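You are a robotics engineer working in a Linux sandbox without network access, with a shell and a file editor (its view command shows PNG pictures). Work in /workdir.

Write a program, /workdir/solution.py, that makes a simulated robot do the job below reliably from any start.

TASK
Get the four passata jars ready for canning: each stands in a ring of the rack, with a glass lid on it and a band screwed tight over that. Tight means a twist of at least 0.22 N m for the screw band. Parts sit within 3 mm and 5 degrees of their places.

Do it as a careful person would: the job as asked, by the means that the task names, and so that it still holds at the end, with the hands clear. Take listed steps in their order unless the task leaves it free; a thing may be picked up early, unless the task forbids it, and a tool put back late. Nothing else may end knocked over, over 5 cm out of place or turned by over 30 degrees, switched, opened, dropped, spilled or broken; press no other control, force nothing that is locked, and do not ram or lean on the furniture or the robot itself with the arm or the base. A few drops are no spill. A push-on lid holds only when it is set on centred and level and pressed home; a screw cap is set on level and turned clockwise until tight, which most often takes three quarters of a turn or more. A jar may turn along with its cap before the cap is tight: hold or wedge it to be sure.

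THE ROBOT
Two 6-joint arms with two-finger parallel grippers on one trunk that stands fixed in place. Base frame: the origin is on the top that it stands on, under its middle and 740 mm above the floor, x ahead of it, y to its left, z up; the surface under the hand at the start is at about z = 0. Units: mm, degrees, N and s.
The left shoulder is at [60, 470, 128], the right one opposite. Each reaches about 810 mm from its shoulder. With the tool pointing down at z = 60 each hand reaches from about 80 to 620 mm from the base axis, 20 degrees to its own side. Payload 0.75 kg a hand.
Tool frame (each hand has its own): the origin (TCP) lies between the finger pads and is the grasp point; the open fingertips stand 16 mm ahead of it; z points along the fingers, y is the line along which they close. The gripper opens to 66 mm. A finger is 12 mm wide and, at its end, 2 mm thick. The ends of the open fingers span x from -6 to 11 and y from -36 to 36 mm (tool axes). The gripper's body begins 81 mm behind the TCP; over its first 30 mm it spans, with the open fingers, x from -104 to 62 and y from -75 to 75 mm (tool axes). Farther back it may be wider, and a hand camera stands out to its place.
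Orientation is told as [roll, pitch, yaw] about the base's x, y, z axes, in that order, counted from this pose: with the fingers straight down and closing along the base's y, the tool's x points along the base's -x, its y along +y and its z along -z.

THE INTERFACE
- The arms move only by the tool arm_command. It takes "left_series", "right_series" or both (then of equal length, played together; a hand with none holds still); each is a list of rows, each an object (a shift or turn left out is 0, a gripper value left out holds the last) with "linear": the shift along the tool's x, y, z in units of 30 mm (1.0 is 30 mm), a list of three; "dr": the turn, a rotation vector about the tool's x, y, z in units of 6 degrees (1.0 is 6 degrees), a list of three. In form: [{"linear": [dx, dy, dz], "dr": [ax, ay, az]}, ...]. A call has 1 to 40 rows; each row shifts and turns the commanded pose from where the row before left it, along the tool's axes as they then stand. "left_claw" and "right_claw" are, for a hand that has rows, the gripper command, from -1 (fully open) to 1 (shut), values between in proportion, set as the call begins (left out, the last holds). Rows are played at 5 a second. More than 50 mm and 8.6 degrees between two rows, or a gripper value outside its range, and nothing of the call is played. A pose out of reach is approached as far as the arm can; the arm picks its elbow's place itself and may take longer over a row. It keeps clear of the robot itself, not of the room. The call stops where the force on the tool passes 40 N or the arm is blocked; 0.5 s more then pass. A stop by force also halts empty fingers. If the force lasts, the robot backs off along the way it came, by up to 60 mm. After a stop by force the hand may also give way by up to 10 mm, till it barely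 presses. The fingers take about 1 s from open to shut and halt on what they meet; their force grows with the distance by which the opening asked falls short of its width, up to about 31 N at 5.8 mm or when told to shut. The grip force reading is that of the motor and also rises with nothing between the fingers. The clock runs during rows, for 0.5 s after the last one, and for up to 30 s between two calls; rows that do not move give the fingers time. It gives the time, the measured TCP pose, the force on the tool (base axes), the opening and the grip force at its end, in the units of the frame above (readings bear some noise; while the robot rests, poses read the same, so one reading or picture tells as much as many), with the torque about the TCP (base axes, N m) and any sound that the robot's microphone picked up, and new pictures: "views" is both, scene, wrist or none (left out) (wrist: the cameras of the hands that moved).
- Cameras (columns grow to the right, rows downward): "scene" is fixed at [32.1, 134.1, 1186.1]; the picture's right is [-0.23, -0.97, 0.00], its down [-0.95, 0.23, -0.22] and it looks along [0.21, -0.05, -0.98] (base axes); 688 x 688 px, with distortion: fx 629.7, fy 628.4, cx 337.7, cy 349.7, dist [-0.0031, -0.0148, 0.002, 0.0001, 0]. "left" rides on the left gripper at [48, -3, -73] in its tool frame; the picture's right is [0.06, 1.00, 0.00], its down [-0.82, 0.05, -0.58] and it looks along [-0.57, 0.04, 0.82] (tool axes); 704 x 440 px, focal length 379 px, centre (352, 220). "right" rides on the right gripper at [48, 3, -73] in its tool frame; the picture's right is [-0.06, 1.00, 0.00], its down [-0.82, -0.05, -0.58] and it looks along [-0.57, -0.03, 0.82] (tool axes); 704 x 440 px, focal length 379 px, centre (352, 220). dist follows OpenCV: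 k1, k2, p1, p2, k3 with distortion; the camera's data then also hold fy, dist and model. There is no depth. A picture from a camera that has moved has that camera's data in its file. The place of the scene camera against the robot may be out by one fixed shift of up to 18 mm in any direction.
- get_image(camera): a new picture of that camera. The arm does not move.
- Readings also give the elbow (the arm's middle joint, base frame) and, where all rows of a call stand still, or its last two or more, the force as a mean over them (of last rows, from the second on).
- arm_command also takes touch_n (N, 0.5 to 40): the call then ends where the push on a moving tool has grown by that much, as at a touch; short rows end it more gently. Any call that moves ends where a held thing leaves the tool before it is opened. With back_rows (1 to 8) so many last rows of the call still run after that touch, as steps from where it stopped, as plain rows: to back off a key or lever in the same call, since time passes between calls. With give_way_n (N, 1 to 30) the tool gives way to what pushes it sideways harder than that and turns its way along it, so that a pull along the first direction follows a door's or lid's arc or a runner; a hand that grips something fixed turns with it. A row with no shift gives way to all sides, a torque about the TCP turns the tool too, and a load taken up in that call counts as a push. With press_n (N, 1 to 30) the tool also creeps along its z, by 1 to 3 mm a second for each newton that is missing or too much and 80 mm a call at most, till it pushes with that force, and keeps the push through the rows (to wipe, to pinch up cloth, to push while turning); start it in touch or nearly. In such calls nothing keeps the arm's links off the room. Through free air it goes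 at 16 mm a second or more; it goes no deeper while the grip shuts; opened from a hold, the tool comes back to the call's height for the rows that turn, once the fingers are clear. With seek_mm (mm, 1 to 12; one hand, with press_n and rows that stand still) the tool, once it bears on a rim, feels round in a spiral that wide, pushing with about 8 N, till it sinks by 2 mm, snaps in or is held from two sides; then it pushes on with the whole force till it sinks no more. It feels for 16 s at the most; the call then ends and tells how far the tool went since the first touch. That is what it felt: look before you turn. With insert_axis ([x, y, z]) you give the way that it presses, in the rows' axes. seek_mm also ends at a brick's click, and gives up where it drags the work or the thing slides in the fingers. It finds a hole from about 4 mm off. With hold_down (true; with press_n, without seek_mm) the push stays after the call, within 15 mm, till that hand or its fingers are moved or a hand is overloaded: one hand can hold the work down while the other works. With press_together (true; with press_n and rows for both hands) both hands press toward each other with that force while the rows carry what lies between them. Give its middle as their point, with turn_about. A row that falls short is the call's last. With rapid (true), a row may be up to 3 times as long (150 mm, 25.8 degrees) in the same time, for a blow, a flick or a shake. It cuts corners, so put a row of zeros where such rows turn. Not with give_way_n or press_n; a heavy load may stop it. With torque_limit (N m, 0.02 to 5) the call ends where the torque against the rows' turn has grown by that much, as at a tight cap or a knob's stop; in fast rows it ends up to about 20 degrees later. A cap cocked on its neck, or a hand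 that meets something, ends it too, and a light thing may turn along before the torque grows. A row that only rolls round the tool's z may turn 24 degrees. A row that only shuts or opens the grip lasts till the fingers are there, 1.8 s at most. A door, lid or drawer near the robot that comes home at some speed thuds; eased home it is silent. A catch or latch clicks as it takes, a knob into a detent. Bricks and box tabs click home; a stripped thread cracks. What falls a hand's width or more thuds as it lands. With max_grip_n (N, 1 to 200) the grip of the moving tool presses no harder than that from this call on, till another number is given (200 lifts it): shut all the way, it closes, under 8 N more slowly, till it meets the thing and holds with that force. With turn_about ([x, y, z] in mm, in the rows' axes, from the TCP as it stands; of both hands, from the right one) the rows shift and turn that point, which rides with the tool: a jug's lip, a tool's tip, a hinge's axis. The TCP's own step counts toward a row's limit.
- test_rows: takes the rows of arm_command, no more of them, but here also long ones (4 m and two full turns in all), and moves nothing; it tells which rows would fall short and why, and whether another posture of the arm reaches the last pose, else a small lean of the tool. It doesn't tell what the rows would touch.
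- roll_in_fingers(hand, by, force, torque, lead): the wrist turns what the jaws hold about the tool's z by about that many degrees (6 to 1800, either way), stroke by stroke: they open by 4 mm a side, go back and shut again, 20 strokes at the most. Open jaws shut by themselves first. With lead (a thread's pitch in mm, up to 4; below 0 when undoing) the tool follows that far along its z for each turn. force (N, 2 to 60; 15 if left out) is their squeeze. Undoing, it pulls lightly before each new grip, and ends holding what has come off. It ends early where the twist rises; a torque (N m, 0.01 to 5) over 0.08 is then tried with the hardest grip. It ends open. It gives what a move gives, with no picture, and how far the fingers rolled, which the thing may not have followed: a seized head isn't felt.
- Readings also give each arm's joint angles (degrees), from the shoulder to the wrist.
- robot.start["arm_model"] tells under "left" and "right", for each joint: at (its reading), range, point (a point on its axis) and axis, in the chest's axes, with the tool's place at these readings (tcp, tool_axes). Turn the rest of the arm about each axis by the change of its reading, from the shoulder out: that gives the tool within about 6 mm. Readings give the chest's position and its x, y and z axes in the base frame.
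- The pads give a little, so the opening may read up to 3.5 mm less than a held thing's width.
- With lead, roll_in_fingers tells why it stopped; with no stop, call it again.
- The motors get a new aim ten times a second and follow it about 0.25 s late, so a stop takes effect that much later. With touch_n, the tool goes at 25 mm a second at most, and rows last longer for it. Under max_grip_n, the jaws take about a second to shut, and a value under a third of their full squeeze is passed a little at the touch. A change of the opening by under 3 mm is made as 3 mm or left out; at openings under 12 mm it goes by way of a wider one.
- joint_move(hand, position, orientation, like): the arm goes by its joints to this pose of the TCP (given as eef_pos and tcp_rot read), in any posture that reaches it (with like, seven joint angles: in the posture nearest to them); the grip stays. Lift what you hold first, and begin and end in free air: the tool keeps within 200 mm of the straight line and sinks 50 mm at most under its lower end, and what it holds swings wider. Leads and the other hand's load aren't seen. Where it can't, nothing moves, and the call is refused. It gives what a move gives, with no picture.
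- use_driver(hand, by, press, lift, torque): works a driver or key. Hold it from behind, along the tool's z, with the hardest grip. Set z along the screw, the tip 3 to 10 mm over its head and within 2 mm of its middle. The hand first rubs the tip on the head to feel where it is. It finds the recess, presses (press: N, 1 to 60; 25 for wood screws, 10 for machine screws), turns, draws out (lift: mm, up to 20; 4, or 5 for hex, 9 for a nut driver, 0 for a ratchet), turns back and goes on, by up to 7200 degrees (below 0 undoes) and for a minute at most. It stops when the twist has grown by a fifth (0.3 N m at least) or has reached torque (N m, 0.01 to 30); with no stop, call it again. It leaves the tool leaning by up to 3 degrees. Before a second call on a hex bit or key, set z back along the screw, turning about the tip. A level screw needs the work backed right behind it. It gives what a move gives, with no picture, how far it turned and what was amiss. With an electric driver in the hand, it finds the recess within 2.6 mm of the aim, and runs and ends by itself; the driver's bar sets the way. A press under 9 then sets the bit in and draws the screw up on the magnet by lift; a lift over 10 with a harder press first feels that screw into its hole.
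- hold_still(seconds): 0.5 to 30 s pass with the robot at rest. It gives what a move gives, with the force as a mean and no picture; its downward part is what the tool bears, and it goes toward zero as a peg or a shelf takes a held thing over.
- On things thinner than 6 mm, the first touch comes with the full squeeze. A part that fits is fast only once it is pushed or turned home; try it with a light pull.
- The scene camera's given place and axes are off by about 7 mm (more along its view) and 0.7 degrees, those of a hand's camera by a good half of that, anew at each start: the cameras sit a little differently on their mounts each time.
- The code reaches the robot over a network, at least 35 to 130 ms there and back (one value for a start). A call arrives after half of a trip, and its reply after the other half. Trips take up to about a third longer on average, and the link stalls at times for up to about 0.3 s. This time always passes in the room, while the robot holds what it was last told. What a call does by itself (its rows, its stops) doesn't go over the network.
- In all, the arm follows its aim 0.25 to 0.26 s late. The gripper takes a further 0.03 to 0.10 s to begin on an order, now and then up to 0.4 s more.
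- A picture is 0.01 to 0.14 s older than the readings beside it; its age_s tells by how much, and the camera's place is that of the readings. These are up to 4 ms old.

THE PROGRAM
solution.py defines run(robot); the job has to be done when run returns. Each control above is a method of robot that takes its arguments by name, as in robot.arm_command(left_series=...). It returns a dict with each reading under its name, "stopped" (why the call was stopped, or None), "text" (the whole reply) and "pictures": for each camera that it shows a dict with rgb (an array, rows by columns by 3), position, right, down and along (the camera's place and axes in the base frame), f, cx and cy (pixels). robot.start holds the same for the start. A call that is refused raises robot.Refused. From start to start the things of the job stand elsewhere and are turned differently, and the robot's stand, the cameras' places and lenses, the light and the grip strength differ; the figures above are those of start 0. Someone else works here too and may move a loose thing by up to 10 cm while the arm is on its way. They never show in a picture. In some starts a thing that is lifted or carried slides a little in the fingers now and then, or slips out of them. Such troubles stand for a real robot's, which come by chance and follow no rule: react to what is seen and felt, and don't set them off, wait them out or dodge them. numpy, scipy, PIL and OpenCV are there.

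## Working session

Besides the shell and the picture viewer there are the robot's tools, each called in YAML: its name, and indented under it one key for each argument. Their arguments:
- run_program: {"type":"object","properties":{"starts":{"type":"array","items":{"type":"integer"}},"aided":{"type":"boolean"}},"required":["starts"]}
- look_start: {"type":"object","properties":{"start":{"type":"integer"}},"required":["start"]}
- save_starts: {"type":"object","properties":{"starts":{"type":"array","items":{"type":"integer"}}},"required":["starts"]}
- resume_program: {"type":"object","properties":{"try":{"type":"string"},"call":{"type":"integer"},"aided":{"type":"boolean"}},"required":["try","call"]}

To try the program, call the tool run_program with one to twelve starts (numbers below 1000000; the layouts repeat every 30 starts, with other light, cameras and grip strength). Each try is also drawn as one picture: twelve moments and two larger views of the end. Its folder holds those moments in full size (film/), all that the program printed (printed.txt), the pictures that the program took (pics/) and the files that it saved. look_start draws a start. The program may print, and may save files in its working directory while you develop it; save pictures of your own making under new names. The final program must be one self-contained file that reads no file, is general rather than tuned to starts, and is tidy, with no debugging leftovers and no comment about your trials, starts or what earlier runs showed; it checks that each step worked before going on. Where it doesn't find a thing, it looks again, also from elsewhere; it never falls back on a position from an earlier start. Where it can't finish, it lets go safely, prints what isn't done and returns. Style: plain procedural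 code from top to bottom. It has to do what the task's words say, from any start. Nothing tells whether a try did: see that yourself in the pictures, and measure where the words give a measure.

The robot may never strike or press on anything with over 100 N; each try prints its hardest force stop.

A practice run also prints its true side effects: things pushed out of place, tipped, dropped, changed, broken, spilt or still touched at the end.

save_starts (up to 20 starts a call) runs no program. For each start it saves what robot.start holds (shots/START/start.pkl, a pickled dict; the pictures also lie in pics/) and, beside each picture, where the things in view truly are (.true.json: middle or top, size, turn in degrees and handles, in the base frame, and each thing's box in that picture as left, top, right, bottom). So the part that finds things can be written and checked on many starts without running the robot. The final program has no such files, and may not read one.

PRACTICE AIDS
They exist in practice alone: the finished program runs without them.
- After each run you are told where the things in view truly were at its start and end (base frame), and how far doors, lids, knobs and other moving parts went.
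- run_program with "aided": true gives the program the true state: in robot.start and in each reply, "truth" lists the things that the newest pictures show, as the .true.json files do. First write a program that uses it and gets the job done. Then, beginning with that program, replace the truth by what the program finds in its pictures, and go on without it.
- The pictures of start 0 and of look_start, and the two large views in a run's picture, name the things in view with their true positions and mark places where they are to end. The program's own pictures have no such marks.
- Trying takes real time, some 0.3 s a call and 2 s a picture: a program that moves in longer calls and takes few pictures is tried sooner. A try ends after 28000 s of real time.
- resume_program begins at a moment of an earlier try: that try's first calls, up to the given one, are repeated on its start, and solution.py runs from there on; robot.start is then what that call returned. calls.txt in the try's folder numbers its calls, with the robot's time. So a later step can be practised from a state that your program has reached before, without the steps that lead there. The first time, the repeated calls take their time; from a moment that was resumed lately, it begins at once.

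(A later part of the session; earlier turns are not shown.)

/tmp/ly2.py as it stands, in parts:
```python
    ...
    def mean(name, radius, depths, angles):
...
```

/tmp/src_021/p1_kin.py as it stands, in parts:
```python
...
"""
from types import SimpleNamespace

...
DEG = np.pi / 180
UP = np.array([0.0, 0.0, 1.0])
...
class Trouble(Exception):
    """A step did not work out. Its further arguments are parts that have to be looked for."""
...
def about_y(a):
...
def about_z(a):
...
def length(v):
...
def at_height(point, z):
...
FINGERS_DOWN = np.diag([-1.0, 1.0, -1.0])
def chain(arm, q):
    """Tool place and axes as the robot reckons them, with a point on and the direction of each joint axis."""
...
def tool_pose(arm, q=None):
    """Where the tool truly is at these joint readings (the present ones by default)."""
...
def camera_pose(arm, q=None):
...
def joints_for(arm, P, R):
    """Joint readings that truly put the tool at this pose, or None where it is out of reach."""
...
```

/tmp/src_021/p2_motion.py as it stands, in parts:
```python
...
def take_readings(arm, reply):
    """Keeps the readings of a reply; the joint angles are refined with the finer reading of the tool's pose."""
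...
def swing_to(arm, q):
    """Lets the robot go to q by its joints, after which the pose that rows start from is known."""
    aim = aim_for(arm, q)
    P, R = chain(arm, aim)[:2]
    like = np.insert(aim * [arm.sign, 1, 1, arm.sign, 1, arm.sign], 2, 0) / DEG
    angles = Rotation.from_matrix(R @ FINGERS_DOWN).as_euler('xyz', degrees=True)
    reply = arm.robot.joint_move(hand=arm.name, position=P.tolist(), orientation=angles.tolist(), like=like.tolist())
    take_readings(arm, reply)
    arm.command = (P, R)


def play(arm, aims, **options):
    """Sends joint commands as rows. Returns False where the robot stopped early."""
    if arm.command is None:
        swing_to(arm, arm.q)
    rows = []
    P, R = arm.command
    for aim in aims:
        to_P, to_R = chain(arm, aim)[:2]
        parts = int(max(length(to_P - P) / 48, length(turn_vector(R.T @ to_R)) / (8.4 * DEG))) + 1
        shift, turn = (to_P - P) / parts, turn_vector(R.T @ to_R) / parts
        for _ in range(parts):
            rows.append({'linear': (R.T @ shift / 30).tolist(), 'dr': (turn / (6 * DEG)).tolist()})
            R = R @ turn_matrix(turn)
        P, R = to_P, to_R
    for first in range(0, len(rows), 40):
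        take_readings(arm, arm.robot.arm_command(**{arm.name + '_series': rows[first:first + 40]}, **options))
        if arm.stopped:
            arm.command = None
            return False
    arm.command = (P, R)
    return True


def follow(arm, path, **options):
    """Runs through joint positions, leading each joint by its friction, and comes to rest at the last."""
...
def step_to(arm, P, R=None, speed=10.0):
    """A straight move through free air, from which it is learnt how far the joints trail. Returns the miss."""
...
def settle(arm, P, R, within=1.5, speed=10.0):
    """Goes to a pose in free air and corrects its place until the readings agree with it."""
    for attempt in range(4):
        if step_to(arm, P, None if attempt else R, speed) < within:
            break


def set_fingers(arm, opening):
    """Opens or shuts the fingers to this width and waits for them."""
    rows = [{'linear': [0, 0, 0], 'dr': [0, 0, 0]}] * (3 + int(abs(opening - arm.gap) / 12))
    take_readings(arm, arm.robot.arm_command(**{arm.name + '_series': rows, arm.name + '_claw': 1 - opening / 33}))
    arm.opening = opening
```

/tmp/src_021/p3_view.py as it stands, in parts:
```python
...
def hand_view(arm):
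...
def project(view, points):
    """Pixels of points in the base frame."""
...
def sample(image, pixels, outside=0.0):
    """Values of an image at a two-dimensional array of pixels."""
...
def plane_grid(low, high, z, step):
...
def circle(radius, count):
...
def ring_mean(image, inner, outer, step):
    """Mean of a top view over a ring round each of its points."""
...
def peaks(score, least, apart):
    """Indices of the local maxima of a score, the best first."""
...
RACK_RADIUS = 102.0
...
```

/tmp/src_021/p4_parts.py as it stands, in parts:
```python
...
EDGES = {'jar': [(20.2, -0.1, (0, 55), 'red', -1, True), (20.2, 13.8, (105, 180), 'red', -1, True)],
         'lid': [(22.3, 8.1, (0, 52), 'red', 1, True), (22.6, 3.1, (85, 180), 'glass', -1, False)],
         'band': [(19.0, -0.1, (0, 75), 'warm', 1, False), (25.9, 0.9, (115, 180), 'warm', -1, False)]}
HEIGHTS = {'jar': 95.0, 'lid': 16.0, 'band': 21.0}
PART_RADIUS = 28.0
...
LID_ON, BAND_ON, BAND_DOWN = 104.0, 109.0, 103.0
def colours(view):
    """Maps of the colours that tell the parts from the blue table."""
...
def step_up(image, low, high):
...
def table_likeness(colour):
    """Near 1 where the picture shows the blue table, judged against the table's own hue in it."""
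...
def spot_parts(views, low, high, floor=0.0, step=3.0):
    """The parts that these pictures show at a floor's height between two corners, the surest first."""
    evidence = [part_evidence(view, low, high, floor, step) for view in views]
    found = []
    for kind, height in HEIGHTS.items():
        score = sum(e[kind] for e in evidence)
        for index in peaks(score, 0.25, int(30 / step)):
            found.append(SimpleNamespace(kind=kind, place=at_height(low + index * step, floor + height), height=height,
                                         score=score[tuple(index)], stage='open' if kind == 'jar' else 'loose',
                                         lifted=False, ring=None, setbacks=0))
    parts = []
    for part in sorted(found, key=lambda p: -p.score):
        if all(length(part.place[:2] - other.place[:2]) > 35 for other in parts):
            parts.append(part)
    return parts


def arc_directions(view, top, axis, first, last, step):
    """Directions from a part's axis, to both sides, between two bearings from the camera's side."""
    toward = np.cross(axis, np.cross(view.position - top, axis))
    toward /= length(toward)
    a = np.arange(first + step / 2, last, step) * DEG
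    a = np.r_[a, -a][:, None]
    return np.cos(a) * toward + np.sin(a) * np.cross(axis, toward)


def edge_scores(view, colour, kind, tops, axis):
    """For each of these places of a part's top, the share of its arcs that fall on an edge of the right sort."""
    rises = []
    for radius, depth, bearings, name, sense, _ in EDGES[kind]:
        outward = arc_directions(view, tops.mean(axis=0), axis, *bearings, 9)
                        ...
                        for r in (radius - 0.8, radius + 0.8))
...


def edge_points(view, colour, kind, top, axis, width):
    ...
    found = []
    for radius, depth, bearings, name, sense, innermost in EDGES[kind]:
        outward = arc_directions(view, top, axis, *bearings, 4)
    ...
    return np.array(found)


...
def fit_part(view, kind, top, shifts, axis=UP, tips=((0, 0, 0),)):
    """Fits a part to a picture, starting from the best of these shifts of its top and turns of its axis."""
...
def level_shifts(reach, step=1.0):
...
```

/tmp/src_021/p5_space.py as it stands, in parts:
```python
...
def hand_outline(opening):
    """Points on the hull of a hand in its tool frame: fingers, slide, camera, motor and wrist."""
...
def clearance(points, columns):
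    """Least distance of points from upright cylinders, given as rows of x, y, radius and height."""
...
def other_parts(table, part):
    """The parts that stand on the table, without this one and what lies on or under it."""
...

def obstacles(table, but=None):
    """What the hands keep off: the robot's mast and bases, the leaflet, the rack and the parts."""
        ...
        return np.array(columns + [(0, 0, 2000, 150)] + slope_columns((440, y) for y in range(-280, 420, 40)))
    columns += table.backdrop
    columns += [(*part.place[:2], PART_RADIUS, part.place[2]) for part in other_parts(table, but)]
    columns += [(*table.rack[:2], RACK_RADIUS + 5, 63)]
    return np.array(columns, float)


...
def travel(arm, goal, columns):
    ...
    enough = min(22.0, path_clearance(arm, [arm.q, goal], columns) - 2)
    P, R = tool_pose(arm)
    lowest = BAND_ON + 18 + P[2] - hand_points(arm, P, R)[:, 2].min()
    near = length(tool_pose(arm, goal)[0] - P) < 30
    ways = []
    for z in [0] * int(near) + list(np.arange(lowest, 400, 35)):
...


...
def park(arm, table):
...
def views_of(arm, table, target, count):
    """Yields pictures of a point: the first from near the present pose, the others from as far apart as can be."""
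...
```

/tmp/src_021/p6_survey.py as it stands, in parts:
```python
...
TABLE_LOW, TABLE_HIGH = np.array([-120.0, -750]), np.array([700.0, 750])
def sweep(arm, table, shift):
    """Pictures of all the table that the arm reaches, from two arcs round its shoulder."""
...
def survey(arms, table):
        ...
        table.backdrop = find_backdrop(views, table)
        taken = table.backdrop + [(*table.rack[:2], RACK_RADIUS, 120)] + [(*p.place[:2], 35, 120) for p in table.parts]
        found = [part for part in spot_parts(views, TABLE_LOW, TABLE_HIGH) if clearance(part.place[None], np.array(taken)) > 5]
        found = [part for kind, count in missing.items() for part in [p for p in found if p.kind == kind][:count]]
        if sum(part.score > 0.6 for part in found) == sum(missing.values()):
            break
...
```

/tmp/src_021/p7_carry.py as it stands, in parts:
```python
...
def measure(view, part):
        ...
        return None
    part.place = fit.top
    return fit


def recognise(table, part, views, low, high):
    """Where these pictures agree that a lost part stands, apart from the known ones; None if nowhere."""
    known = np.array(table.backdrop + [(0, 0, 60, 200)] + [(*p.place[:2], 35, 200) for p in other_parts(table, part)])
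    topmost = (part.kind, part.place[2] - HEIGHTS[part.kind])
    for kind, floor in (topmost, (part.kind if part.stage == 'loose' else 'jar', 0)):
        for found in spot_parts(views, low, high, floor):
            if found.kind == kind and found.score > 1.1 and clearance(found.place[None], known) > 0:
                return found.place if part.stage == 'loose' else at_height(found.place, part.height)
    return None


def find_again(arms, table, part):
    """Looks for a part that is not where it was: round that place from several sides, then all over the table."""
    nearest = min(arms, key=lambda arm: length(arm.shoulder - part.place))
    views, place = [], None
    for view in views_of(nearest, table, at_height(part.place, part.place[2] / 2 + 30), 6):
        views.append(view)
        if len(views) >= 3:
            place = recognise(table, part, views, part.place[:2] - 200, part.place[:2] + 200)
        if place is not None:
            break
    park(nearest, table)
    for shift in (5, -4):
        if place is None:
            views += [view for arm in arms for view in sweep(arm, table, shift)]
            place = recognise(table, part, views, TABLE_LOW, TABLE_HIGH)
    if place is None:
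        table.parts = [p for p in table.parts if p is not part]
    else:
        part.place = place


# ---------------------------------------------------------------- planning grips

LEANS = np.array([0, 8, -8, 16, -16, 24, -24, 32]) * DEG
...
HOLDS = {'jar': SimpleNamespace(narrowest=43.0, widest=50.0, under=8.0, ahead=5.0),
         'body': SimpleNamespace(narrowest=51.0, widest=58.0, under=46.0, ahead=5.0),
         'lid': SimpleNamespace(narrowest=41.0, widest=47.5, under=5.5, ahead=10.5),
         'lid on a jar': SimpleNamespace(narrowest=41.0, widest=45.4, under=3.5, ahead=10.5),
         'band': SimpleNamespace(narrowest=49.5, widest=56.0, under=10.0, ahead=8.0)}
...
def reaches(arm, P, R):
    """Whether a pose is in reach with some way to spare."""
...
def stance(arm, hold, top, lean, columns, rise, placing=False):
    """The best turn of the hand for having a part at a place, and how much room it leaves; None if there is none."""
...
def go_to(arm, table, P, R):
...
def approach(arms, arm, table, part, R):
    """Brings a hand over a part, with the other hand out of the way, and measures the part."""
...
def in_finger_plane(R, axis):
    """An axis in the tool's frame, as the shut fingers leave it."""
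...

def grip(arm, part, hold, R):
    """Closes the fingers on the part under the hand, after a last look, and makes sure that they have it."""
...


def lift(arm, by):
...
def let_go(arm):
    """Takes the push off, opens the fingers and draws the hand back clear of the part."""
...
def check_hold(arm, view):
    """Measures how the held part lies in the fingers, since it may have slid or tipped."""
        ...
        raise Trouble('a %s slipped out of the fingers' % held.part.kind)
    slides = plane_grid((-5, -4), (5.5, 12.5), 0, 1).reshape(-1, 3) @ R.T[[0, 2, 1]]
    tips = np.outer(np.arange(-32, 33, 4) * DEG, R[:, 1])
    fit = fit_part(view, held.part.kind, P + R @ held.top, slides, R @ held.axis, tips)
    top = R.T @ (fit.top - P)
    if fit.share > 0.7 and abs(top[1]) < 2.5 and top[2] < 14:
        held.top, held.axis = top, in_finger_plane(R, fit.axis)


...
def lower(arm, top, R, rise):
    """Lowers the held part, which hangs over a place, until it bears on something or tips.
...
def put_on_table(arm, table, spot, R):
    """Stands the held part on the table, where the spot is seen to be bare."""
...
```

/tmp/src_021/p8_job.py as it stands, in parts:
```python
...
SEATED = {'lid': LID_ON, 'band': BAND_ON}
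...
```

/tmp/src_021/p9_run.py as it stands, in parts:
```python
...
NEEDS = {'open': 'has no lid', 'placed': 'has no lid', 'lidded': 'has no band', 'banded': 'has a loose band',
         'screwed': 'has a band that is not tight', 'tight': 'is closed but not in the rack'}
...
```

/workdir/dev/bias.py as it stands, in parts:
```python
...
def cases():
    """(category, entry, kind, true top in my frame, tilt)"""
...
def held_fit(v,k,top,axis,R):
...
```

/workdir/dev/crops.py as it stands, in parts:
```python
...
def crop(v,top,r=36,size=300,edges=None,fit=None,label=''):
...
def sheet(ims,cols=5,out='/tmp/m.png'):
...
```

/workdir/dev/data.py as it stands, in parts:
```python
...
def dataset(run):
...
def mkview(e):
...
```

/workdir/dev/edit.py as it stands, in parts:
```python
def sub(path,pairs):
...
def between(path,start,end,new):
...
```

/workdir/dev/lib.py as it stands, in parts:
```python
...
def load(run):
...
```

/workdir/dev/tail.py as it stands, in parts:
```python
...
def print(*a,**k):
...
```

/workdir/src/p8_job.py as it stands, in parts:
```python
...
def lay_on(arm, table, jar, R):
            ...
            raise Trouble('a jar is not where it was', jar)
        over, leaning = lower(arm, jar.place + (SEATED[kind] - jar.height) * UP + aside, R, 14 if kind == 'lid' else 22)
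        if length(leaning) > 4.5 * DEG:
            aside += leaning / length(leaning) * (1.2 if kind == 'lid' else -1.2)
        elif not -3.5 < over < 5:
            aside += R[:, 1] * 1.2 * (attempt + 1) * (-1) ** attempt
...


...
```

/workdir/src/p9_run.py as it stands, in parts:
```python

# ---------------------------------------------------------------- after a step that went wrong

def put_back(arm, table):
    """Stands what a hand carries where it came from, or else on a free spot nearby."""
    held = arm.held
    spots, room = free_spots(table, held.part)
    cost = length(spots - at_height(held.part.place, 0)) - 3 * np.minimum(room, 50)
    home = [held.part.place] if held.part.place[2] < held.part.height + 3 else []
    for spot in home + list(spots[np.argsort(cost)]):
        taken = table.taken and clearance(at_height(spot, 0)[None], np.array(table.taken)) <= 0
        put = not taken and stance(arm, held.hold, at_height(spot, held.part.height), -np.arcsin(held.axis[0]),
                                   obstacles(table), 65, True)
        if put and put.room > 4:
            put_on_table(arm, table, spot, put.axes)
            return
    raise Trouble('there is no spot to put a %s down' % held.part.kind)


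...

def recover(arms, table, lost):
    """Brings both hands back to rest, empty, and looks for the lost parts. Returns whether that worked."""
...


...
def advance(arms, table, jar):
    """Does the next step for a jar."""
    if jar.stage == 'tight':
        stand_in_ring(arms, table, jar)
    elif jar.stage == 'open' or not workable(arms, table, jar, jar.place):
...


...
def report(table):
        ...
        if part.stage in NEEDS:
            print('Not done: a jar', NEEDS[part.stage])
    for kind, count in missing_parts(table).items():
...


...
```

```bash
cd /workdir; python3 dev/show.py 021_start45 513 518 523 534 549 564; python3 - <<'E'
import pickle,numpy as np
L=pickle.load(open('/workdir/runs/021_start45/log.pkl','rb'))
for n in range(505,590):
    d=L[n]
    if d['call']=='get_image':
        p=L[n-1].get('left_eef_pos')
        print(n,d['stack'][1],p,L[n-1].get('left_finger_gap'),np.round(d.get('htop',0),1),np.round(d.get('haxis',0),2),[ (t['centre'],t['tilt']) for t in d.get('truth',[]) if 'jar' in t['name'] and abs(t['centre'][0]-p[0])<60 and abs(t['centre'][1]-p[1])<60])
E
```

```text
509 look_past [174.9, -83.8, 196.1] 45.5 [-2.5  0.2  0.4] [-0.29  0.   -0.96] [([172.0, -88.0, 154.0], 1)]
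513 lower [93.8, -123.2, 143.3] 45.5 [-2.4  0.2  0.2] [-0.28  0.   -0.96] [([90.0, -129.0, 102.0], 1)]
518 lower [95.3, -131.3, 141.8] 45.5 [ 4.7 -0.  -6.9] [-0.33  0.   -0.94] [([92.0, -139.0, 102.0], 1)]
523 look_past [169.0, 335.1, 142.8] 45.5 [ 5.2 -0.1 -6.2] [-0.21  0.   -0.98] [([166.0, 330.0, 100.0], 2)]
527 lower [97.8, 287.1, 122.0] 45.5 [ 5.2 -0.1 -6.3] [-0.21  0.   -0.98] [([91.0, 289.0, 79.0], 10)]
532 lower [95.3, 282.0, 94.9] 45.5 [ 5.2 -0.1 -6.2] [-0.21  0.   -0.98] [([89.0, 283.0, 51.0], 9)]
534 lower [97.9, 271.4, 95.2] 45.5 [ 5.2 -0.  -8.7] [-0.38  0.   -0.93] [([91.0, 275.0, 53.0], 17)]
538 look_past [143.0, 294.8, 152.0] 45.5 [ 5.3 -0.  -8.7] [-0.38  0.   -0.92] [([137.0, 293.0, 107.0], 8)]
542 lower [225.5, 334.9, 129.3] 45.5 [ 5.4 -0.  -8.9] [-0.38  0.   -0.92] [([223.0, 332.0, 86.0], 8)]
547 lower [224.1, 334.4, 94.9] 45.5 [ 5.5 -0.  -9. ] [-0.38  0.   -0.92] [([222.0, 332.0, 51.0], 8)]
549 lower [232.8, 327.4, 95.5] 45.5 [  6.2   0.1 -11.4] [-0.5   0.   -0.87] [([229.0, 325.0, 52.0], 13)]
553 look_past [256.2, 281.2, 145.3] 45.5 [  5.8   0.1 -10.7] [-0.49  0.   -0.87] [([256.0, 278.0, 103.0], 8)]
557 lower [205.2, 196.3, 130.2] 45.5 [  5.8   0.1 -10.7] [-0.49  0.   -0.87] [([203.0, 192.0, 87.0], 8)]
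562 lower [207.5, 196.5, 93.8] 45.5 [  6.    0.1 -10.9] [-0.49  0.   -0.87] [([206.0, 193.0, 51.0], 8)]
564 lower [210.6, 188.9, 94.1] 45.5 [  7.4   0.1 -14. ] [-0.56  0.   -0.83] [([210.0, 185.0, 51.0], 10)]
568 look_past [187.8, 204.1, 142.7] 45.5 [  7.4   0.1 -14. ] [-0.56  0.   -0.83] [([187.0, 199.0, 100.0], 9)]
572 lower [115.7, 133.5, 127.8] 45.5 [  7.7   0.  -14.3] [-0.56  0.   -0.83] [([113.0, 128.0, 86.0], 8)]
577 lower [114.6, 132.1, 92.9] 45.5 [  7.8   0.  -14.3] [-0.56  0.   -0.83] [([112.0, 126.0, 51.0], 8)]
579 lower [115.2, 125.0, 92.4] 45.5 [  7.8   0.  -14.3] [-0.56  0.   -0.83] [([113.0, 118.0, 50.0], 8)]
```

View /tmp/m.png

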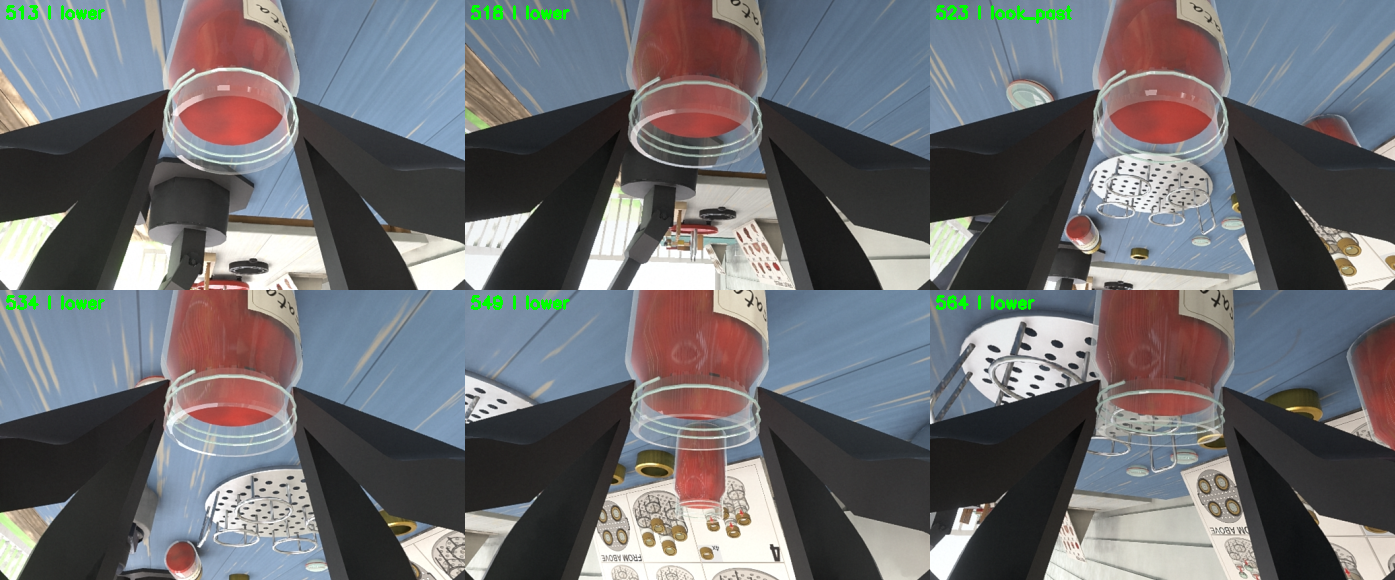

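```bash
cd /workdir; cat > /tmp/hf.py <<'E'
import sys; sys.path.insert(0,'/workdir/dev')
from crops import *
D={e['n']:e for e in dataset('021_start45')}; ims=[]
for n in (509,513,518,523,527,534,538,549,553,564):
    e=D[n]; v=mkview(e); P,R=tool_pose(e['arm'])
    f=held_fit(v,'jar',P+R@[-2.5,0,.4],R@np.array([-.29,0,-.957]),R)
    tr=[t['tilt'] for t in e['truth'] if 'jar' in t['name'] and length(np.array(t['centre'][:2])-P[:2])<40]
    print(n,(R.T@(f.top-P)).round(1),(R.T@f.axis).round(2),'tilt %.1f'%(length(f.axis[:2])/DEG),tr,round(f.share,2))
    ims.append(crop(v,f.top,edges=EDGES['jar'],fit=f,label=str(n)))
sheet(ims)
E
python3 /tmp/hf.py
```

```text
509 [-2.5  0.2  0.4] [-0.29  0.01 -0.96] tilt 1.1 [1] 0.98
513 [-2.4  0.2  0.2] [-0.28  0.01 -0.96] tilt 1.6 [1] 1.0
518 [ 4.7 -0.  -6.9] [-0.33  0.01 -0.94] tilt 10.1 [1] 0.86
523 [-2.8  0.  -0.2] [-0.33  0.   -0.94] tilt 2.5 [2] 0.97
527 [-2.9  0.  -0.1] [-0.33  0.   -0.94] tilt 9.7 [10] 0.97
534 [ 5.1 -0.1 -8.6] [-0.38  0.01 -0.93] tilt 8.8 [17] 0.89
538 [ 5.3 -0.  -8.7] [-0.38  0.01 -0.92] tilt 0.7 [8] 0.83
549 [  6.2   0.1 -11.4] [-0.5   0.02 -0.87] tilt 4.4 [13] 0.74
553 [  5.8   0.1 -10.6] [-0.49  0.02 -0.87] tilt 1.1 [8] 0.8
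564 [  7.6   0.1 -14.2] [-0.56  0.02 -0.83] tilt 1.6 [10] 0.71
```

View /tmp/m.png

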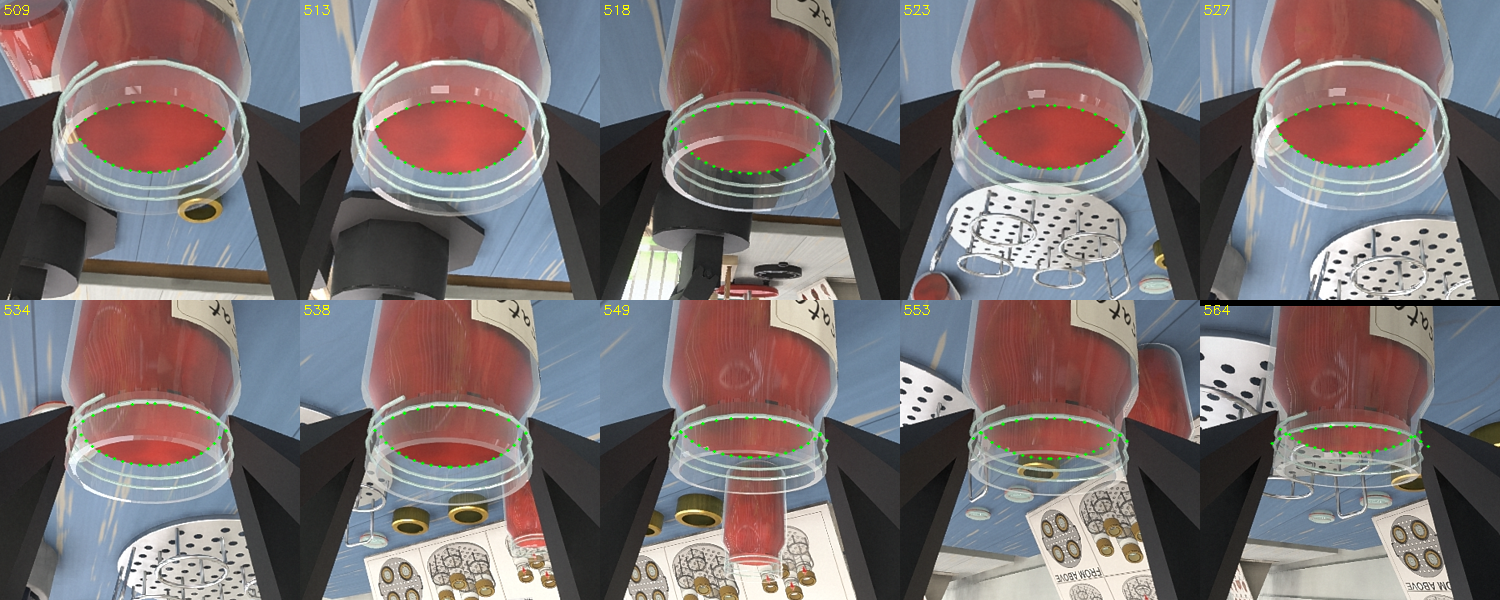

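```bash
cd /workdir; cat > /tmp/ho.py <<'E'
import sys; sys.path.insert(0,'/workdir/dev')
from crops import *
C=[x for x in cases() if x[2]=='lid' and 'views_of' not in x[0]]
rows=[]
for c,e,k,top,tl in C:
    cam=camera_pose(e['arm'])[0]; ob=np.arccos((cam-top)[2]/length(cam-top))/DEG
    rows.append((ob,c,e,top,tl))
rows.sort(key=lambda r:r[0]); print([(round(r[0]),r[4]) for r in rows[:30]])
ims=[]
for ob,c,e,top,tl in [r for r in rows if r[4]<3][:22:2]+[r for r in rows if r[4]>5 and r[2]['run']=='021_start50'][:2]:
    v=mkview(e); f=fit_part(v,'lid',top,level_shifts(4)); col=colours(v)
    ims.append(crop(v,f.top,r=28,size=270,label='%s %d ob%d t%d s%.2f'%(e['run'][-2:],e['n'],ob,tl,f.share)))
    if tl<3:
        out=arc_directions(v,f.top,UP,0,180,4); res=[]
        for dep in (6,8,10,12,16):
            rr=np.arange(13,21,.1); pr=cv2.GaussianBlur(sample(col['red'],project(v,f.top-dep*UP+out[:,None]*rr[:,None])),(15,1),3); rise=pr[:,8:]-pr[:,:-8]
            m=rise.mean(0); res.append((dep,round(rr[m.argmax()+4],1),round(float(m.max()),3)))
        print(e['run'],e['n'],round(ob),[(d,float(r),m) for d,r,m in res])
sheet(ims)
E
python3 /tmp/ho.py
```

```text
[(3, 9), (4, 37), (7, 0), (11, 0), (15, 0), (15, 0), (16, 25), (19, 0), (21, 0), (21, 0), (22, 0), (22, 0), (22, 0), (22, 0), (22, 0), (22, 0), (22, 0), (22, 0), (22, 0), (22, 0), (22, 0), (23, 0), (23, 0), (23, 0), (23, 0), (23, 0), (23, 0), (23, 0), (23, 0), (23, 0)]
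021_start50 719 7 [(6, 19.1, 0.038), (8, 19.4, 0.036), (10, 19.7, 0.032), (12, 19.9, 0.026), (16, 19.6, 0.02)]
021_start49 731 15 [(6, 19.3, 0.028), (8, 19.5, 0.036), (10, 19.7, 0.035), (12, 19.8, 0.026), (16, 19.3, 0.014)]
021_start49 733 19 [(6, 19.3, 0.026), (8, 19.5, 0.035), (10, 19.6, 0.028), (12, 19.5, 0.017), (16, 18.8, 0.009)]
021_start49 561 21 [(6, 19.2, 0.024), (8, 19.4, 0.028), (10, 19.5, 0.019), (12, 18.6, 0.011), (16, 20.3, 0.013)]
021_start37 762 22 [(6, 19.3, 0.027), (8, 19.4, 0.031), (10, 19.6, 0.019), (12, 18.6, 0.013), (16, 20.4, 0.015)]
021_start49 746 22 [(6, 16.1, 0.013), (8, 19.3, 0.016), (10, 19.6, 0.013), (12, 19.0, 0.006), (16, 18.2, 0.006)]
021_start45 836 22 [(6, 19.6, 0.017), (8, 19.5, 0.022), (10, 19.4, 0.016), (12, 19.0, 0.012), (16, 20.3, 0.015)]
021_start49 748 22 [(6, 16.0, 0.013), (8, 19.2, 0.017), (10, 19.5, 0.012), (12, 19.0, 0.006), (16, 18.1, 0.007)]
021_start49 537 22 [(6, 19.4, 0.025), (8, 19.5, 0.036), (10, 19.6, 0.03), (12, 19.3, 0.018), (16, 20.3, 0.016)]
021_start50 512 23 [(6, 19.4, 0.029), (8, 19.5, 0.039), (10, 19.5, 0.028), (12, 19.0, 0.017), (16, 20.3, 0.017)]
021_start47 434 23 [(6, 19.5, 0.027), (8, 19.5, 0.038), (10, 19.5, 0.031), (12, 19.2, 0.018), (16, 20.3, 0.016)]
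```

View /tmp/m.png

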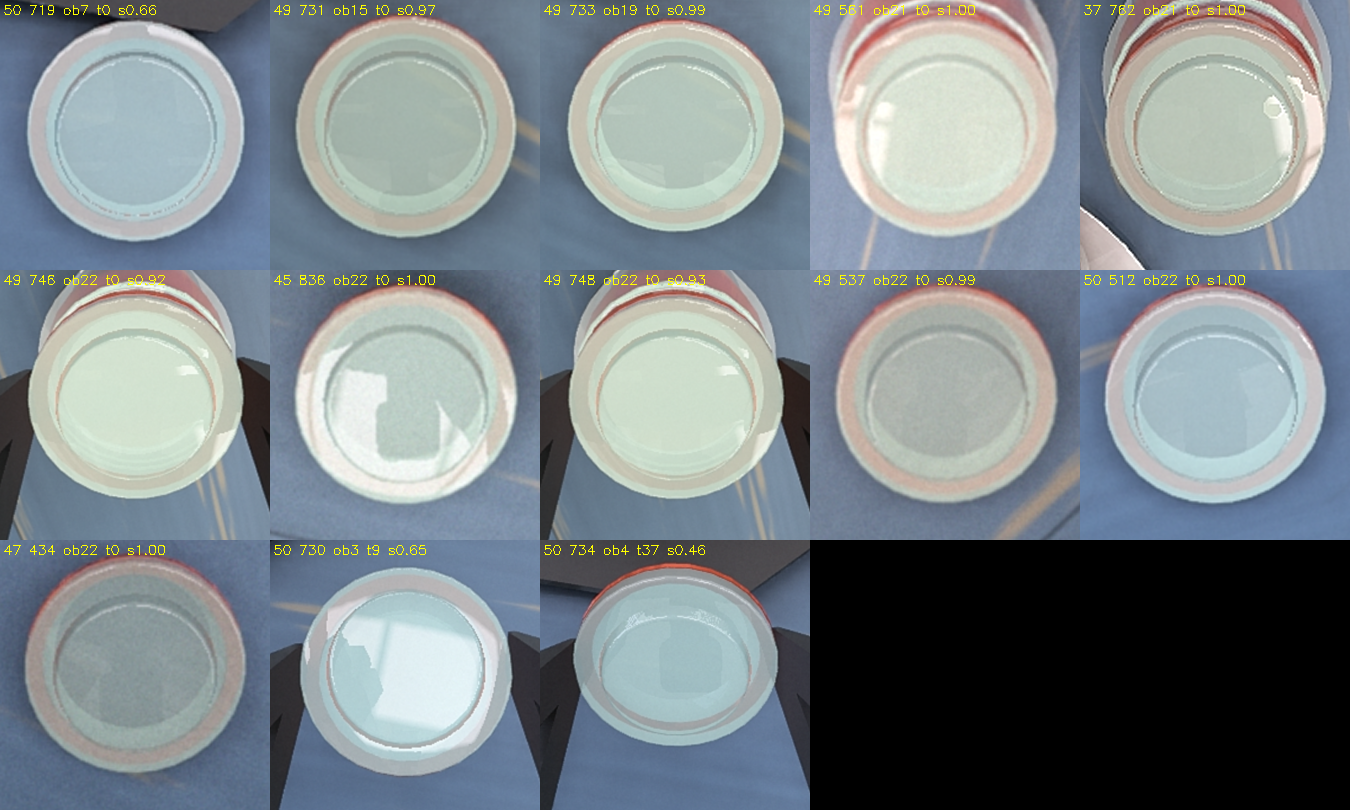

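```bash
cd /workdir; cat > /tmp/e1.py <<'E'
import sys; sys.path.insert(0,'/workdir/dev')
from edit import *
sub('src/p2_motion.py',[
('''    if arm.command is None:
        swing_to(arm, arm.q)
    rows = []
    P, R = arm.command
''','''    if arm.command is None:
        with suppress(arm.robot.Refused):
            swing_to(arm, arm.q)
    rows = []
    P, R = arm.command or chain(arm, arm.q)[:2]
'''),
('''    arm.command = (P, R)
    return True
''','''    arm.command = arm.command and (P, R)
    return True
'''),
('''    """Goes to a pose in free air and corrects its place until the readings agree with it."""
    for attempt in range(4):
        if step_to(arm, P, None if attempt else R, speed) < within:
''','''    """Goes to a pose in free air and corrects its place until the readings agree, asking less at each try."""
    for attempt in range(7):
        if step_to(arm, P, None if attempt else R, speed) < within * (1 + attempt / 4):
'''),
('''def set_fingers(arm, opening):
    """Opens or shuts the fingers to this width and waits for them."""
    rows = [{'linear': [0, 0, 0], 'dr': [0, 0, 0]}] * (3 + int(abs(opening - arm.gap) / 12))
    take_readings(arm, arm.robot.arm_command(**{arm.name + '_series': rows, arm.name + '_claw': 1 - opening / 33}))
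''','''def set_fingers(arm, opening, force=200):
    """Opens or shuts the fingers to this width, with this force at most, and waits for them."""
    rows = [{'linear': [0, 0, 0], 'dr': [0, 0, 0]}] * (3 + int(abs(opening - arm.gap) / 12))
    order = {arm.name + '_series': rows, arm.name + '_claw': 1 - opening / 33, 'max_grip_n': force}
    take_readings(arm, arm.robot.arm_command(**order))
''')])
sub('src/p1_kin.py',[('from types import','from contextlib import suppress\nfrom types import')])
sub('src/p4_parts.py',[
('''         'band': [(19.0''','''         'lid head-on': [(22.6, 3.1, (0, 180), 'glass', -1, False)],
         'band': [(19.0'''),
("lifted=False, ring=None, setbacks=0))","lifted=False, lying=None, ring=None, setbacks=0))"),
('''def arc_directions(''','''def head_on(camera, top, axis):
    return (camera - top) @ axis > np.cos(12 * DEG) * length(camera - top)


def edges_in_view(view, kind, top, axis):
    """A lid that is seen head-on hides its gasket."""
    return EDGES['lid head-on' if kind == 'lid' and head_on(view.position, top, axis) else kind]


def arc_directions('''),
("sense, _ in EDGES[kind]:","sense, _ in edges_in_view(view, kind, tops.mean(axis=0), axis):"),
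("innermost in EDGES[kind]:","innermost in edges_in_view(view, kind, top, axis):")])
open('src/p4_parts.py','a').write('''

def lying_scores(view, shares, tops, axis):
    """For each of these places of its top, how far a picture agrees that a closed jar lies along a level axis."""
    aside = np.cross(axis, tops.mean(axis=0) - view.position)
    aside /= length(aside)
    facing = np.cross(axis, aside)

    def mean(name, radius, depths, bearings):
        rim = [radius * (np.cos(a) * facing + np.sin(a) * aside) for a in np.array(bearings) * DEG]
        points = np.array([point - depth * axis for point in rim for depth in depths])
        return sample(shares[name], project(view, tops[:, None] + points)).mean(axis=1)

    across = (-72, -35, 0, 35, 72)
    band = mean('gold', 26, (2, 10, 19), across) - mean('gold', 26, (23,), (-30, 0, 30)) \\
        - mean('gold', 28, (4, 16), (-90, 90))
    body = mean('red', 22, (35, 55, 80, 92), across) - mean('red', 25, (35, 80, 92), (-90, 90))
    return (band + body) / 2 + np.minimum(band, body) - 2 * mean('table', 20, (10, 35, 55, 80), (-50, 0, 50))


def fit_lying(views, near):
    """The top and axis of a closed jar that lies on its side with its band near a place, and how sure that is."""
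    tops, axes = at_height(near, PART_RADIUS) + level_shifts(30, 1.5), circle(1, 90)
    scores = np.zeros((len(axes), len(tops)))
    for view in views:
        if np.all(abs(project(view, near) - view.centre) < view.centre + 80):
            colour = colours(view)
            shares = {name: step_up(colour[name], 0.15, 0.35) for name in ('gold', 'red')}
            shares['table'] = table_likeness(colour)
            scores += [lying_scores(view, shares, tops, axis) for axis in axes]
    i, j = np.unravel_index(scores.argmax(), scores.shape)
    return SimpleNamespace(top=tops[j], axis=axes[i], score=scores[i, j])


def gold_patches(views, low, high):
    """Places just above the table where these pictures agree that something golden is."""
    grid = plane_grid(low, high, 40, 4)
    gold = sum(sample(step_up(colours(view)['gold'], 0.15, 0.35), project(view, grid)) for view in views)
    return [grid[tuple(i)] for i in peaks(ring_mean(gold, 0, 18, 4), 0.8, 8)]
''')
sub('src/p5_space.py',[
('''def obstacles(table, but=None):''','''def part_columns(table, but=None):
    """Cylinders that cover the parts on the table."""
    columns = []
    for part in other_parts(table, but):
        if part.lying is None:
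            columns.append((*part.place[:2], PART_RADIUS, part.place[2]))
        else:
            columns += [(*(part.place - depth * part.lying)[:2], PART_RADIUS + 4, 2 * PART_RADIUS) for depth in (18, 52, 86)]
    return columns


def unclaimed(table, place, but=None):
    """Whether no known part, nor the mast or the leaflet, stands at a place."""
    return clearance(at_height(place, 0)[None], np.array([(0, 0, 54, 45)] + table.backdrop + part_columns(table, but))) > 7


def obstacles(table, but=None):'''),
('''    columns += table.backdrop
    columns += [(*part.place[:2], PART_RADIUS, part.place[2]) for part in other_parts(table, but)]
    columns += [(*table.rack[:2], RACK_RADIUS + 5, 63)]
    return np.array(columns, float)
''','''    return np.array(columns + table.backdrop + part_columns(table, but) + [(*table.rack[:2], RACK_RADIUS + 5, 63)], float)
''')])
sub('src/p6_survey.py',[
('''        taken = table.backdrop + [(*table.rack[:2], RACK_RADIUS, 120)] + [(*p.place[:2], 35, 120) for p in table.parts]
        found = [part for part in spot_parts(views, TABLE_LOW, TABLE_HIGH) if clearance(part.place[None], np.array(taken)) > 5]
''','''        found = [part for part in spot_parts(views, TABLE_LOW, TABLE_HIGH)
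                 if unclaimed(table, part.place) and length((part.place - table.rack)[:2]) > RACK_RADIUS + 5]
''')])
between('src/p7_carry.py','def recognise(','# ---------------------------------------------------------------- planning grips','''def recognise(table, part, views, low, high):
    """Notes where these pictures agree that a lost part stands, or a closed jar lies. Returns whether they do."""
    topmost = (part.kind, part.height - HEIGHTS[part.kind] if part.stage != 'loose' else part.place[2] - part.height)
    for kind, floor in (topmost, (part.kind if part.stage == 'loose' else 'jar', 0)):
        for found in spot_parts(views, low, high, floor):
            if found.kind == kind and found.score > 1.1 and unclaimed(table, found.place, part):
                part.place = found.place if part.stage == 'loose' else at_height(found.place, part.height)
                part.lying = None
                return True
    for patch in gold_patches(views, low, high) if part.stage in ('screwed', 'tight') else []:
        fit = unclaimed(table, patch, part) and fit_lying(views, patch)
        if fit and fit.score > 2:
            part.place, part.lying = fit.top, fit.axis
            return True
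    return False


def find_again(arms, table, part):
    """Looks for a part that is not where it was: round that place from several sides, then all over the table."""
    nearest = min(arms, key=lambda arm: length(arm.shoulder - part.place))
    views = []
    for view in views_of(nearest, table, at_height(part.place, part.place[2] / 2 + 30), 6):
        views.append(view)
        if len(views) >= 3 and recognise(table, part, views, part.place[:2] - 200, part.place[:2] + 200):
            return
    park(nearest, table)
    for shift in (5, -4):
        views += [view for arm in arms for view in sweep(arm, table, shift)]
        if recognise(table, part, views, TABLE_LOW, TABLE_HIGH):
            return
    table.parts = [p for p in table.parts if p is not part]


''')
sub('src/p7_carry.py',[
('''    part.place = fit.top
    return fit
''','''    if part.stage in ('open', 'placed', 'lidded') or fit.top[2] < 30:
        z = np.clip(fit.top[2], part.height - 1.5, part.height + 1.5)
        fit.top += (fit.top - view.position) * (z - fit.top[2]) / (fit.top - view.position)[2]
    part.place = fit.top
    return fit
'''),
('''    P, R = tool_pose(arm)
    arm.held = SimpleNamespace(part=part, hold=hold, width=arm.gap, top=R.T @ (part.place - P) * [1, 0, 1],
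                               axis=in_finger_plane(R, fit.axis if length(fit.axis[:2]) > 3 * DEG else UP))
''','''    note_hold(arm, part, hold, fit.axis if length(fit.axis[:2]) > 3 * DEG and fit.share > 0.8 else UP)
'''),
('''def grip(arm, part''','''def note_hold(arm, part, hold, axis):
    """Keeps how a part lies in the fingers that have just shut on it."""
    P, R = tool_pose(arm)
    top = R.T @ (part.place - P) * [1, 0, 1]
    arm.held = SimpleNamespace(part=part, hold=hold, width=arm.gap, gripped=top, top=top, axis=in_finger_plane(R, axis))


def grip(arm, part'''),
('''    slides = plane_grid((-5, -4), (5.5, 12.5), 0, 1)''','''    slides = plane_grid((-6, -2), (6.5, 14.5), 0, 1)'''),
('P + R @ held.top, slides','P + R @ held.gripped, slides'),
('abs(top[1]) < 2.5 and top[2] < 14:','abs(top[1]) < 2.5 and held.gripped[2] - 4 < top[2] < 14:'),
])
sub('src/p8_job.py',[
('''        over, leaning = lower(arm, jar.place + (SEATED[kind] - jar.height) * UP + aside, R, 14 if kind == 'lid' else 22)
''','''        if kind == 'lid' and head_on(arm.lens, arm.held.top, arm.held.axis):
            raise Trouble('a lid has tipped in the fingers')
        over, leaning = lower(arm, jar.place + (SEATED[kind] - jar.height) * UP + aside, R, 14 if kind == 'lid' else 22)
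        tips_on_rim = (arm.held.top - [2, 0, 16]) @ arm.held.axis - (LID_ON - HEIGHTS['jar']) if kind == 'lid' else 0
'''),
('elif not -3.5 < over < 5:','elif not -3.5 < over < max(5, tips_on_rim + 2):'),
])
sub('src/p9_run.py',[
('''    """Stands what a hand carries where it came from, or else on a free spot nearby."""''','''    """Stands what a hand carries on a roomy spot nearby."""'''),
('''    cost = length(spots - at_height(held.part.place, 0)) - 3 * np.minimum(room, 50)
    home = [held.part.place] if held.part.place[2] < held.part.height + 3 else []
    for spot in home + list(spots[np.argsort(cost)]):
        taken = table.taken and clearance(at_height(spot, 0)[None], np.array(table.taken)) <= 0
        put = not taken and stance(arm, held.hold, at_height(spot, held.part.height), -np.arcsin(held.axis[0]),
                                   obstacles(table), 65, True)
        if put and put.room > 4:
            put_on_table(arm, table, spot, put.axes)
            return
''','''    cost = length(spots - at_height(held.part.place, 0)) - 4 * np.minimum(room, 60)
    for least_room in (20, 4):
        for spot in spots[np.argsort(cost)]:
            put = stance(arm, held.hold, at_height(spot, held.part.height), -np.arcsin(held.axis[0]), obstacles(table), 65, True)
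            if put and put.room > least_room:
                put_on_table(arm, table, spot, put.axes)
                return
'''),
('''def recover(arms''','''def tipping_way(jar):
    """Where the middle of a lying jar's band goes as the jar is tipped up: its foot first slides, then stays."""
    under, angles = HOLDS['band'].under, np.arange(0, 91, 3) * DEG
    up = (BAND_DOWN - under) * np.sin(angles) + PART_RADIUS * np.cos(angles)
    out = (BAND_DOWN - under) * np.cos(angles) - PART_RADIUS * np.sin(angles)
    return at_height(jar.place, 0) + np.outer(up, UP) + np.outer(np.minimum(out - 45, 0) - under, jar.lying)


def tipping_poses(jar, lean, turn):
    """The turn of a hand across a lying jar, and its places: for a look, then for tipping the jar up."""
    R = about_z(np.arctan2(jar.lying[1], jar.lying[0]) + turn) @ about_y(-lean) @ FINGERS_DOWN
    return R, np.vstack([jar.place - 50 * jar.lying + R @ [20, 0, -100], tipping_way(jar) - R @ [1, 0, HOLDS['band'].ahead]])


def plan_tipping(arms, table, jar):
    """The arm, and the lean and turn of its hand, that can tip a lying jar up."""
    for lean in LEANS:
        for arm in arms:
            for turn in (np.pi, 0):
                R, points = tipping_poses(jar, lean, turn)
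                hull = np.vstack([P + hand_outline(66) @ R.T for P in points])
                if all(reaches(arm, P, R) for P in points) and clearance(hull, obstacles(table, jar)) > 2:
                    return arm, lean, turn
    raise Trouble('a fallen jar cannot be reached')


def stand_up(arms, table, jar):
    """Tips a fallen jar up on its foot, pinching its band so lightly that it swivels between the fingers."""
    arm, lean, turn = plan_tipping(arms, table, jar)
    park(arms[arm is arms[0]], table)
    R, points = tipping_poses(jar, lean, turn)
    go_to(arm, table, points[0], R)
    fit = fit_lying([hand_view(arm)], jar.place)
    if fit.score < 0.5 or fit.axis @ jar.lying < 0.9:
        raise Trouble('a fallen jar is not where it was', jar)
    jar.place, jar.lying = fit.top, fit.axis
    R, points = tipping_poses(jar, lean, turn)
    step_to(arm, points[1] - 55 * R[:, 2], R)
    settle(arm, points[1], R)
    set_fingers(arm, 0, SWIVEL_FORCE)
    if not HOLDS['band'].narrowest < arm.gap < HOLDS['band'].widest:
        let_go(arm)
        raise Trouble('the fingers missed a fallen jar', jar)
    way = [joints_for(arm, P, R) for P in points[2:]]
    if any(q is None for q in way) or not follow(arm, way):
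        let_go(arm)
        raise Trouble('a fallen jar did not come up', jar)
    set_fingers(arm, 0)
    jar.place, jar.lying = at_height(tipping_way(jar)[-1], BAND_DOWN), None
    note_hold(arm, jar, HOLDS['band'], UP)
    check_hold(arm, hand_view(arm))
    if length((R @ arm.held.axis)[:2]) > 6 * DEG:
        lift(arm, 10)
        lower(arm, jar.place, R, 14)
    let_go(arm)
    approach(arms, arm, table, jar, R)


def recover(arms'''),
('''# ---------------------------------------------------------------- after a step that went wrong
''','''# ---------------------------------------------------------------- after a step that went wrong

SWIVEL_FORCE = 4.0

'''),
('''    if jar.stage == 'tight':
        stand_in_ring''','''    if jar.lying is not None:
        stand_up(arms, table, jar)
    elif jar.stage == 'tight':
        stand_in_ring'''),
("            print('Not done: a jar', NEEDS[part.stage])","            print('Not done: a jar', NEEDS[part.stage] if part.lying is None else 'lies on its side')"),
])
E
python3 /tmp/e1.py; dev/build.sh; (python3 dev/replay.py 021_start45 1172 2>&1 | tail -1) & FROM=021 python3 -W ignore dev/bias.py; wait
```

```text
   lid high look_past 021_start37 578 tilt 0 [ 5.4 -1.1 -2.6 -0.6 -0.5  0.6]
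   held jar lower 021_start45 527 tilt 10 [ 0.8 -0.5 -1.8 -2.2 -0.2  0.9]
   held jar lower 021_start45 532 tilt 9 [ 1.3 -0.3 -2.2 -1.6 -0.5  0.9]
   held jar lower 021_start45 534 tilt 17 [-0.4 -0.6 -3.4 -8.8 -0.5  0.9]
   held jar look_past 021_start45 538 tilt 8 [-6.1  0.  -5.4 -8.2 -0.1  0.9]
   held jar lower 021_start45 542 tilt 8 [ 8.  -0.7  0.2 -0.1 -0.8  0.8]
   held jar lower 021_start45 547 tilt 8 [-6.2  0.  -5.1 -8.  -0.4  0.9]
   held jar lower 021_start45 549 tilt 13 [ 8.4 -1.7 -0.3 -4.2 -1.3  0.7]
   held jar look_past 021_start45 553 tilt 8 [11.5 -1.   0.4  0.2 -1.   0.8]
   held jar lower 021_start45 557 tilt 8 [12.  -1.4  1.3 -0.1 -1.4  0.7]
   held jar lower 021_start45 562 tilt 8 [11.4 -0.8  0.7  0.  -0.8  0.8]
   held jar lower 021_start45 564 tilt 10 [15.7 -0.7  1.6 -1.4 -0.8  0.7]
   held jar look_past 021_start45 568 tilt 9 [16.7 -1.   1.8 -0.1 -1.   0.7]
   held jar lower 021_start45 572 tilt 8 [17.3 -1.1  2.2  0.1 -1.1  0.7]
   held jar lower 021_start45 577 tilt 8 [17.3 -1.3  2.   0.2 -1.   0.7]
   held jar lower 021_start45 579 tilt 8 [21.1 -1.4  2.2  1.  -1.   0.7]
   lid low approach 021_start45 616 tilt 0 [-4.5 -1.  -3.2 -7.6  0.2  0.7]
   lid high look_past 021_start45 649 tilt 0 [ 1.5  0.2  4.9 -2.  -4.   0.7]
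   held band lower 021_start45 873 tilt 0 [ 0.  -0.3 -1.   2.4 -0.8  0.9]
   lid low approach 021_start47 632 tilt 0 [-4.8 -0.4 -4.1 -7.4 -0.1  0.7]
   held lid lower 021_start49 748 tilt 0 [ 3.7  0.   0.  13.5  0.7  0.8]
   held band lower 021_start50 557 tilt 17 [ -4.   -0.9 -10.8 -15.1  -2.4   1. ]
   held lid look_past 021_start50 726 tilt 25 [ 0.4 -0.6 -9.7  4.  -0.8  0.9]
   held lid look_past 021_start50 730 tilt 9 [-1.2 -0.2 -4.1 -8.7  3.2  1. ]
   held lid lower 021_start50 734 tilt 37 [ -1.6  -0.2 -14.1 -17.2   4.9   0.6]
band high approach             n182 med [ 0.01  0.03  0.09  0.24 -0.2   1.  ] sd [0.44 0.39 0.28 0.41 0.22] minshare 0.96
band high grip                 n115 med [-0.02  0.04 -0.13  0.35 -0.19  1.  ] sd [0.38 0.38 0.25 0.16 0.1 ] minshare 0.99
band low approach              n 23 med [-0.25  0.22 -0.71  0.11  0.1   1.  ] sd [0.24 0.46 0.37 0.11 0.1 ] minshare 0.97
band low grip                  n 23 med [-0.15 -0.   -0.35  0.1   0.03  1.  ] sd [0.43 0.31 0.34 0.13 0.11] minshare 0.97
held band look_past            n 24 med [-0.22 -0.01 -0.42  0.34 -0.01  1.  ] sd [0.4  0.53 0.46 0.48 0.53] minshare 0.83
held band lower                n 70 med [-0.05 -0.06 -0.37  0.09  0.15  1.  ] sd [0.38 0.39 0.48 0.29 0.29] minshare 0.81
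held band onjar lower          n171 med [-0.11  0.09 -0.47  0.22  0.06  1.  ] sd [0.39 0.44 0.47 0.49 0.37] minshare 0.83
held band onjar stand_in_ring  n 21 med [-0.11  0.01 -0.41  0.07  0.19  0.99] sd [0.4  0.25 0.36 0.73 0.29] minshare 0.89
held band onjar tighten        n 22 med [-0.03  0.04 -0.61  0.95  0.23  1.  ] sd [0.33 0.39 0.39 0.21 0.41] minshare 1.00
held jar look_past             n 26 med [-0.14 -0.37 -0.16 -0.07 -0.18  1.  ] sd [0.55 0.63 0.38 0.37 0.29] minshare 0.88
held jar lower                 n 74 med [-0.16 -0.15 -0.26 -0.02 -0.05  1.  ] sd [0.58 0.4  0.42 0.38 0.2 ] minshare 0.88
held lid look_past             n 28 med [-0.19 -0.2  -0.27 -0.26 -0.19  0.97] sd [0.49 0.34 0.44 0.46 0.24] minshare 0.73
held lid lower                 n 87 med [ 0.04 -0.14 -0.32  0.08 -0.04  0.99] sd [0.31 0.44 0.43 0.66 0.29] minshare 0.82
jar high approach              n 26 med [ 0.03 -0.08  0.64 -0.07 -0.01  1.  ] sd [0.36 0.3  0.48 0.12 0.06] minshare 1.00
jar high grip                  n 25 med [ 0.03 -0.09  0.24  0.06 -0.03  1.  ] sd [0.34 0.31 0.26 0.1  0.04] minshare 0.91
jar high look_past             n 29 med [ 0.22 -0.07  0.27 -0.01 -0.01  1.  ] sd [0.55 0.29 0.36 0.1  0.07] minshare 0.97
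lid high approach              n 23 med [-0.23 -0.11  0.19 -0.16 -0.04  1.  ] sd [0.34 0.57 0.17 0.27 0.11] minshare 0.92
lid high look_past             n 24 med [-0.02  0.05  0.16 -0.26  0.17  0.99] sd [0.44 0.39 0.36 0.41 0.24] minshare 0.65
lid low approach               n 25 med [-0.07 -0.21  0.01 -0.75  0.    1.  ] sd [0.48 0.38 0.27 0.55 0.27] minshare 0.68
lid low grip                   n 25 med [-0.14 -0.21 -0.14 -0.31 -0.02  1.  ] sd [0.34 0.49 0.27 0.21 0.12] minshare 0.99
0.0340754757250162
AttributeError: 'NoneType' object has no attribute 'Refused'
```

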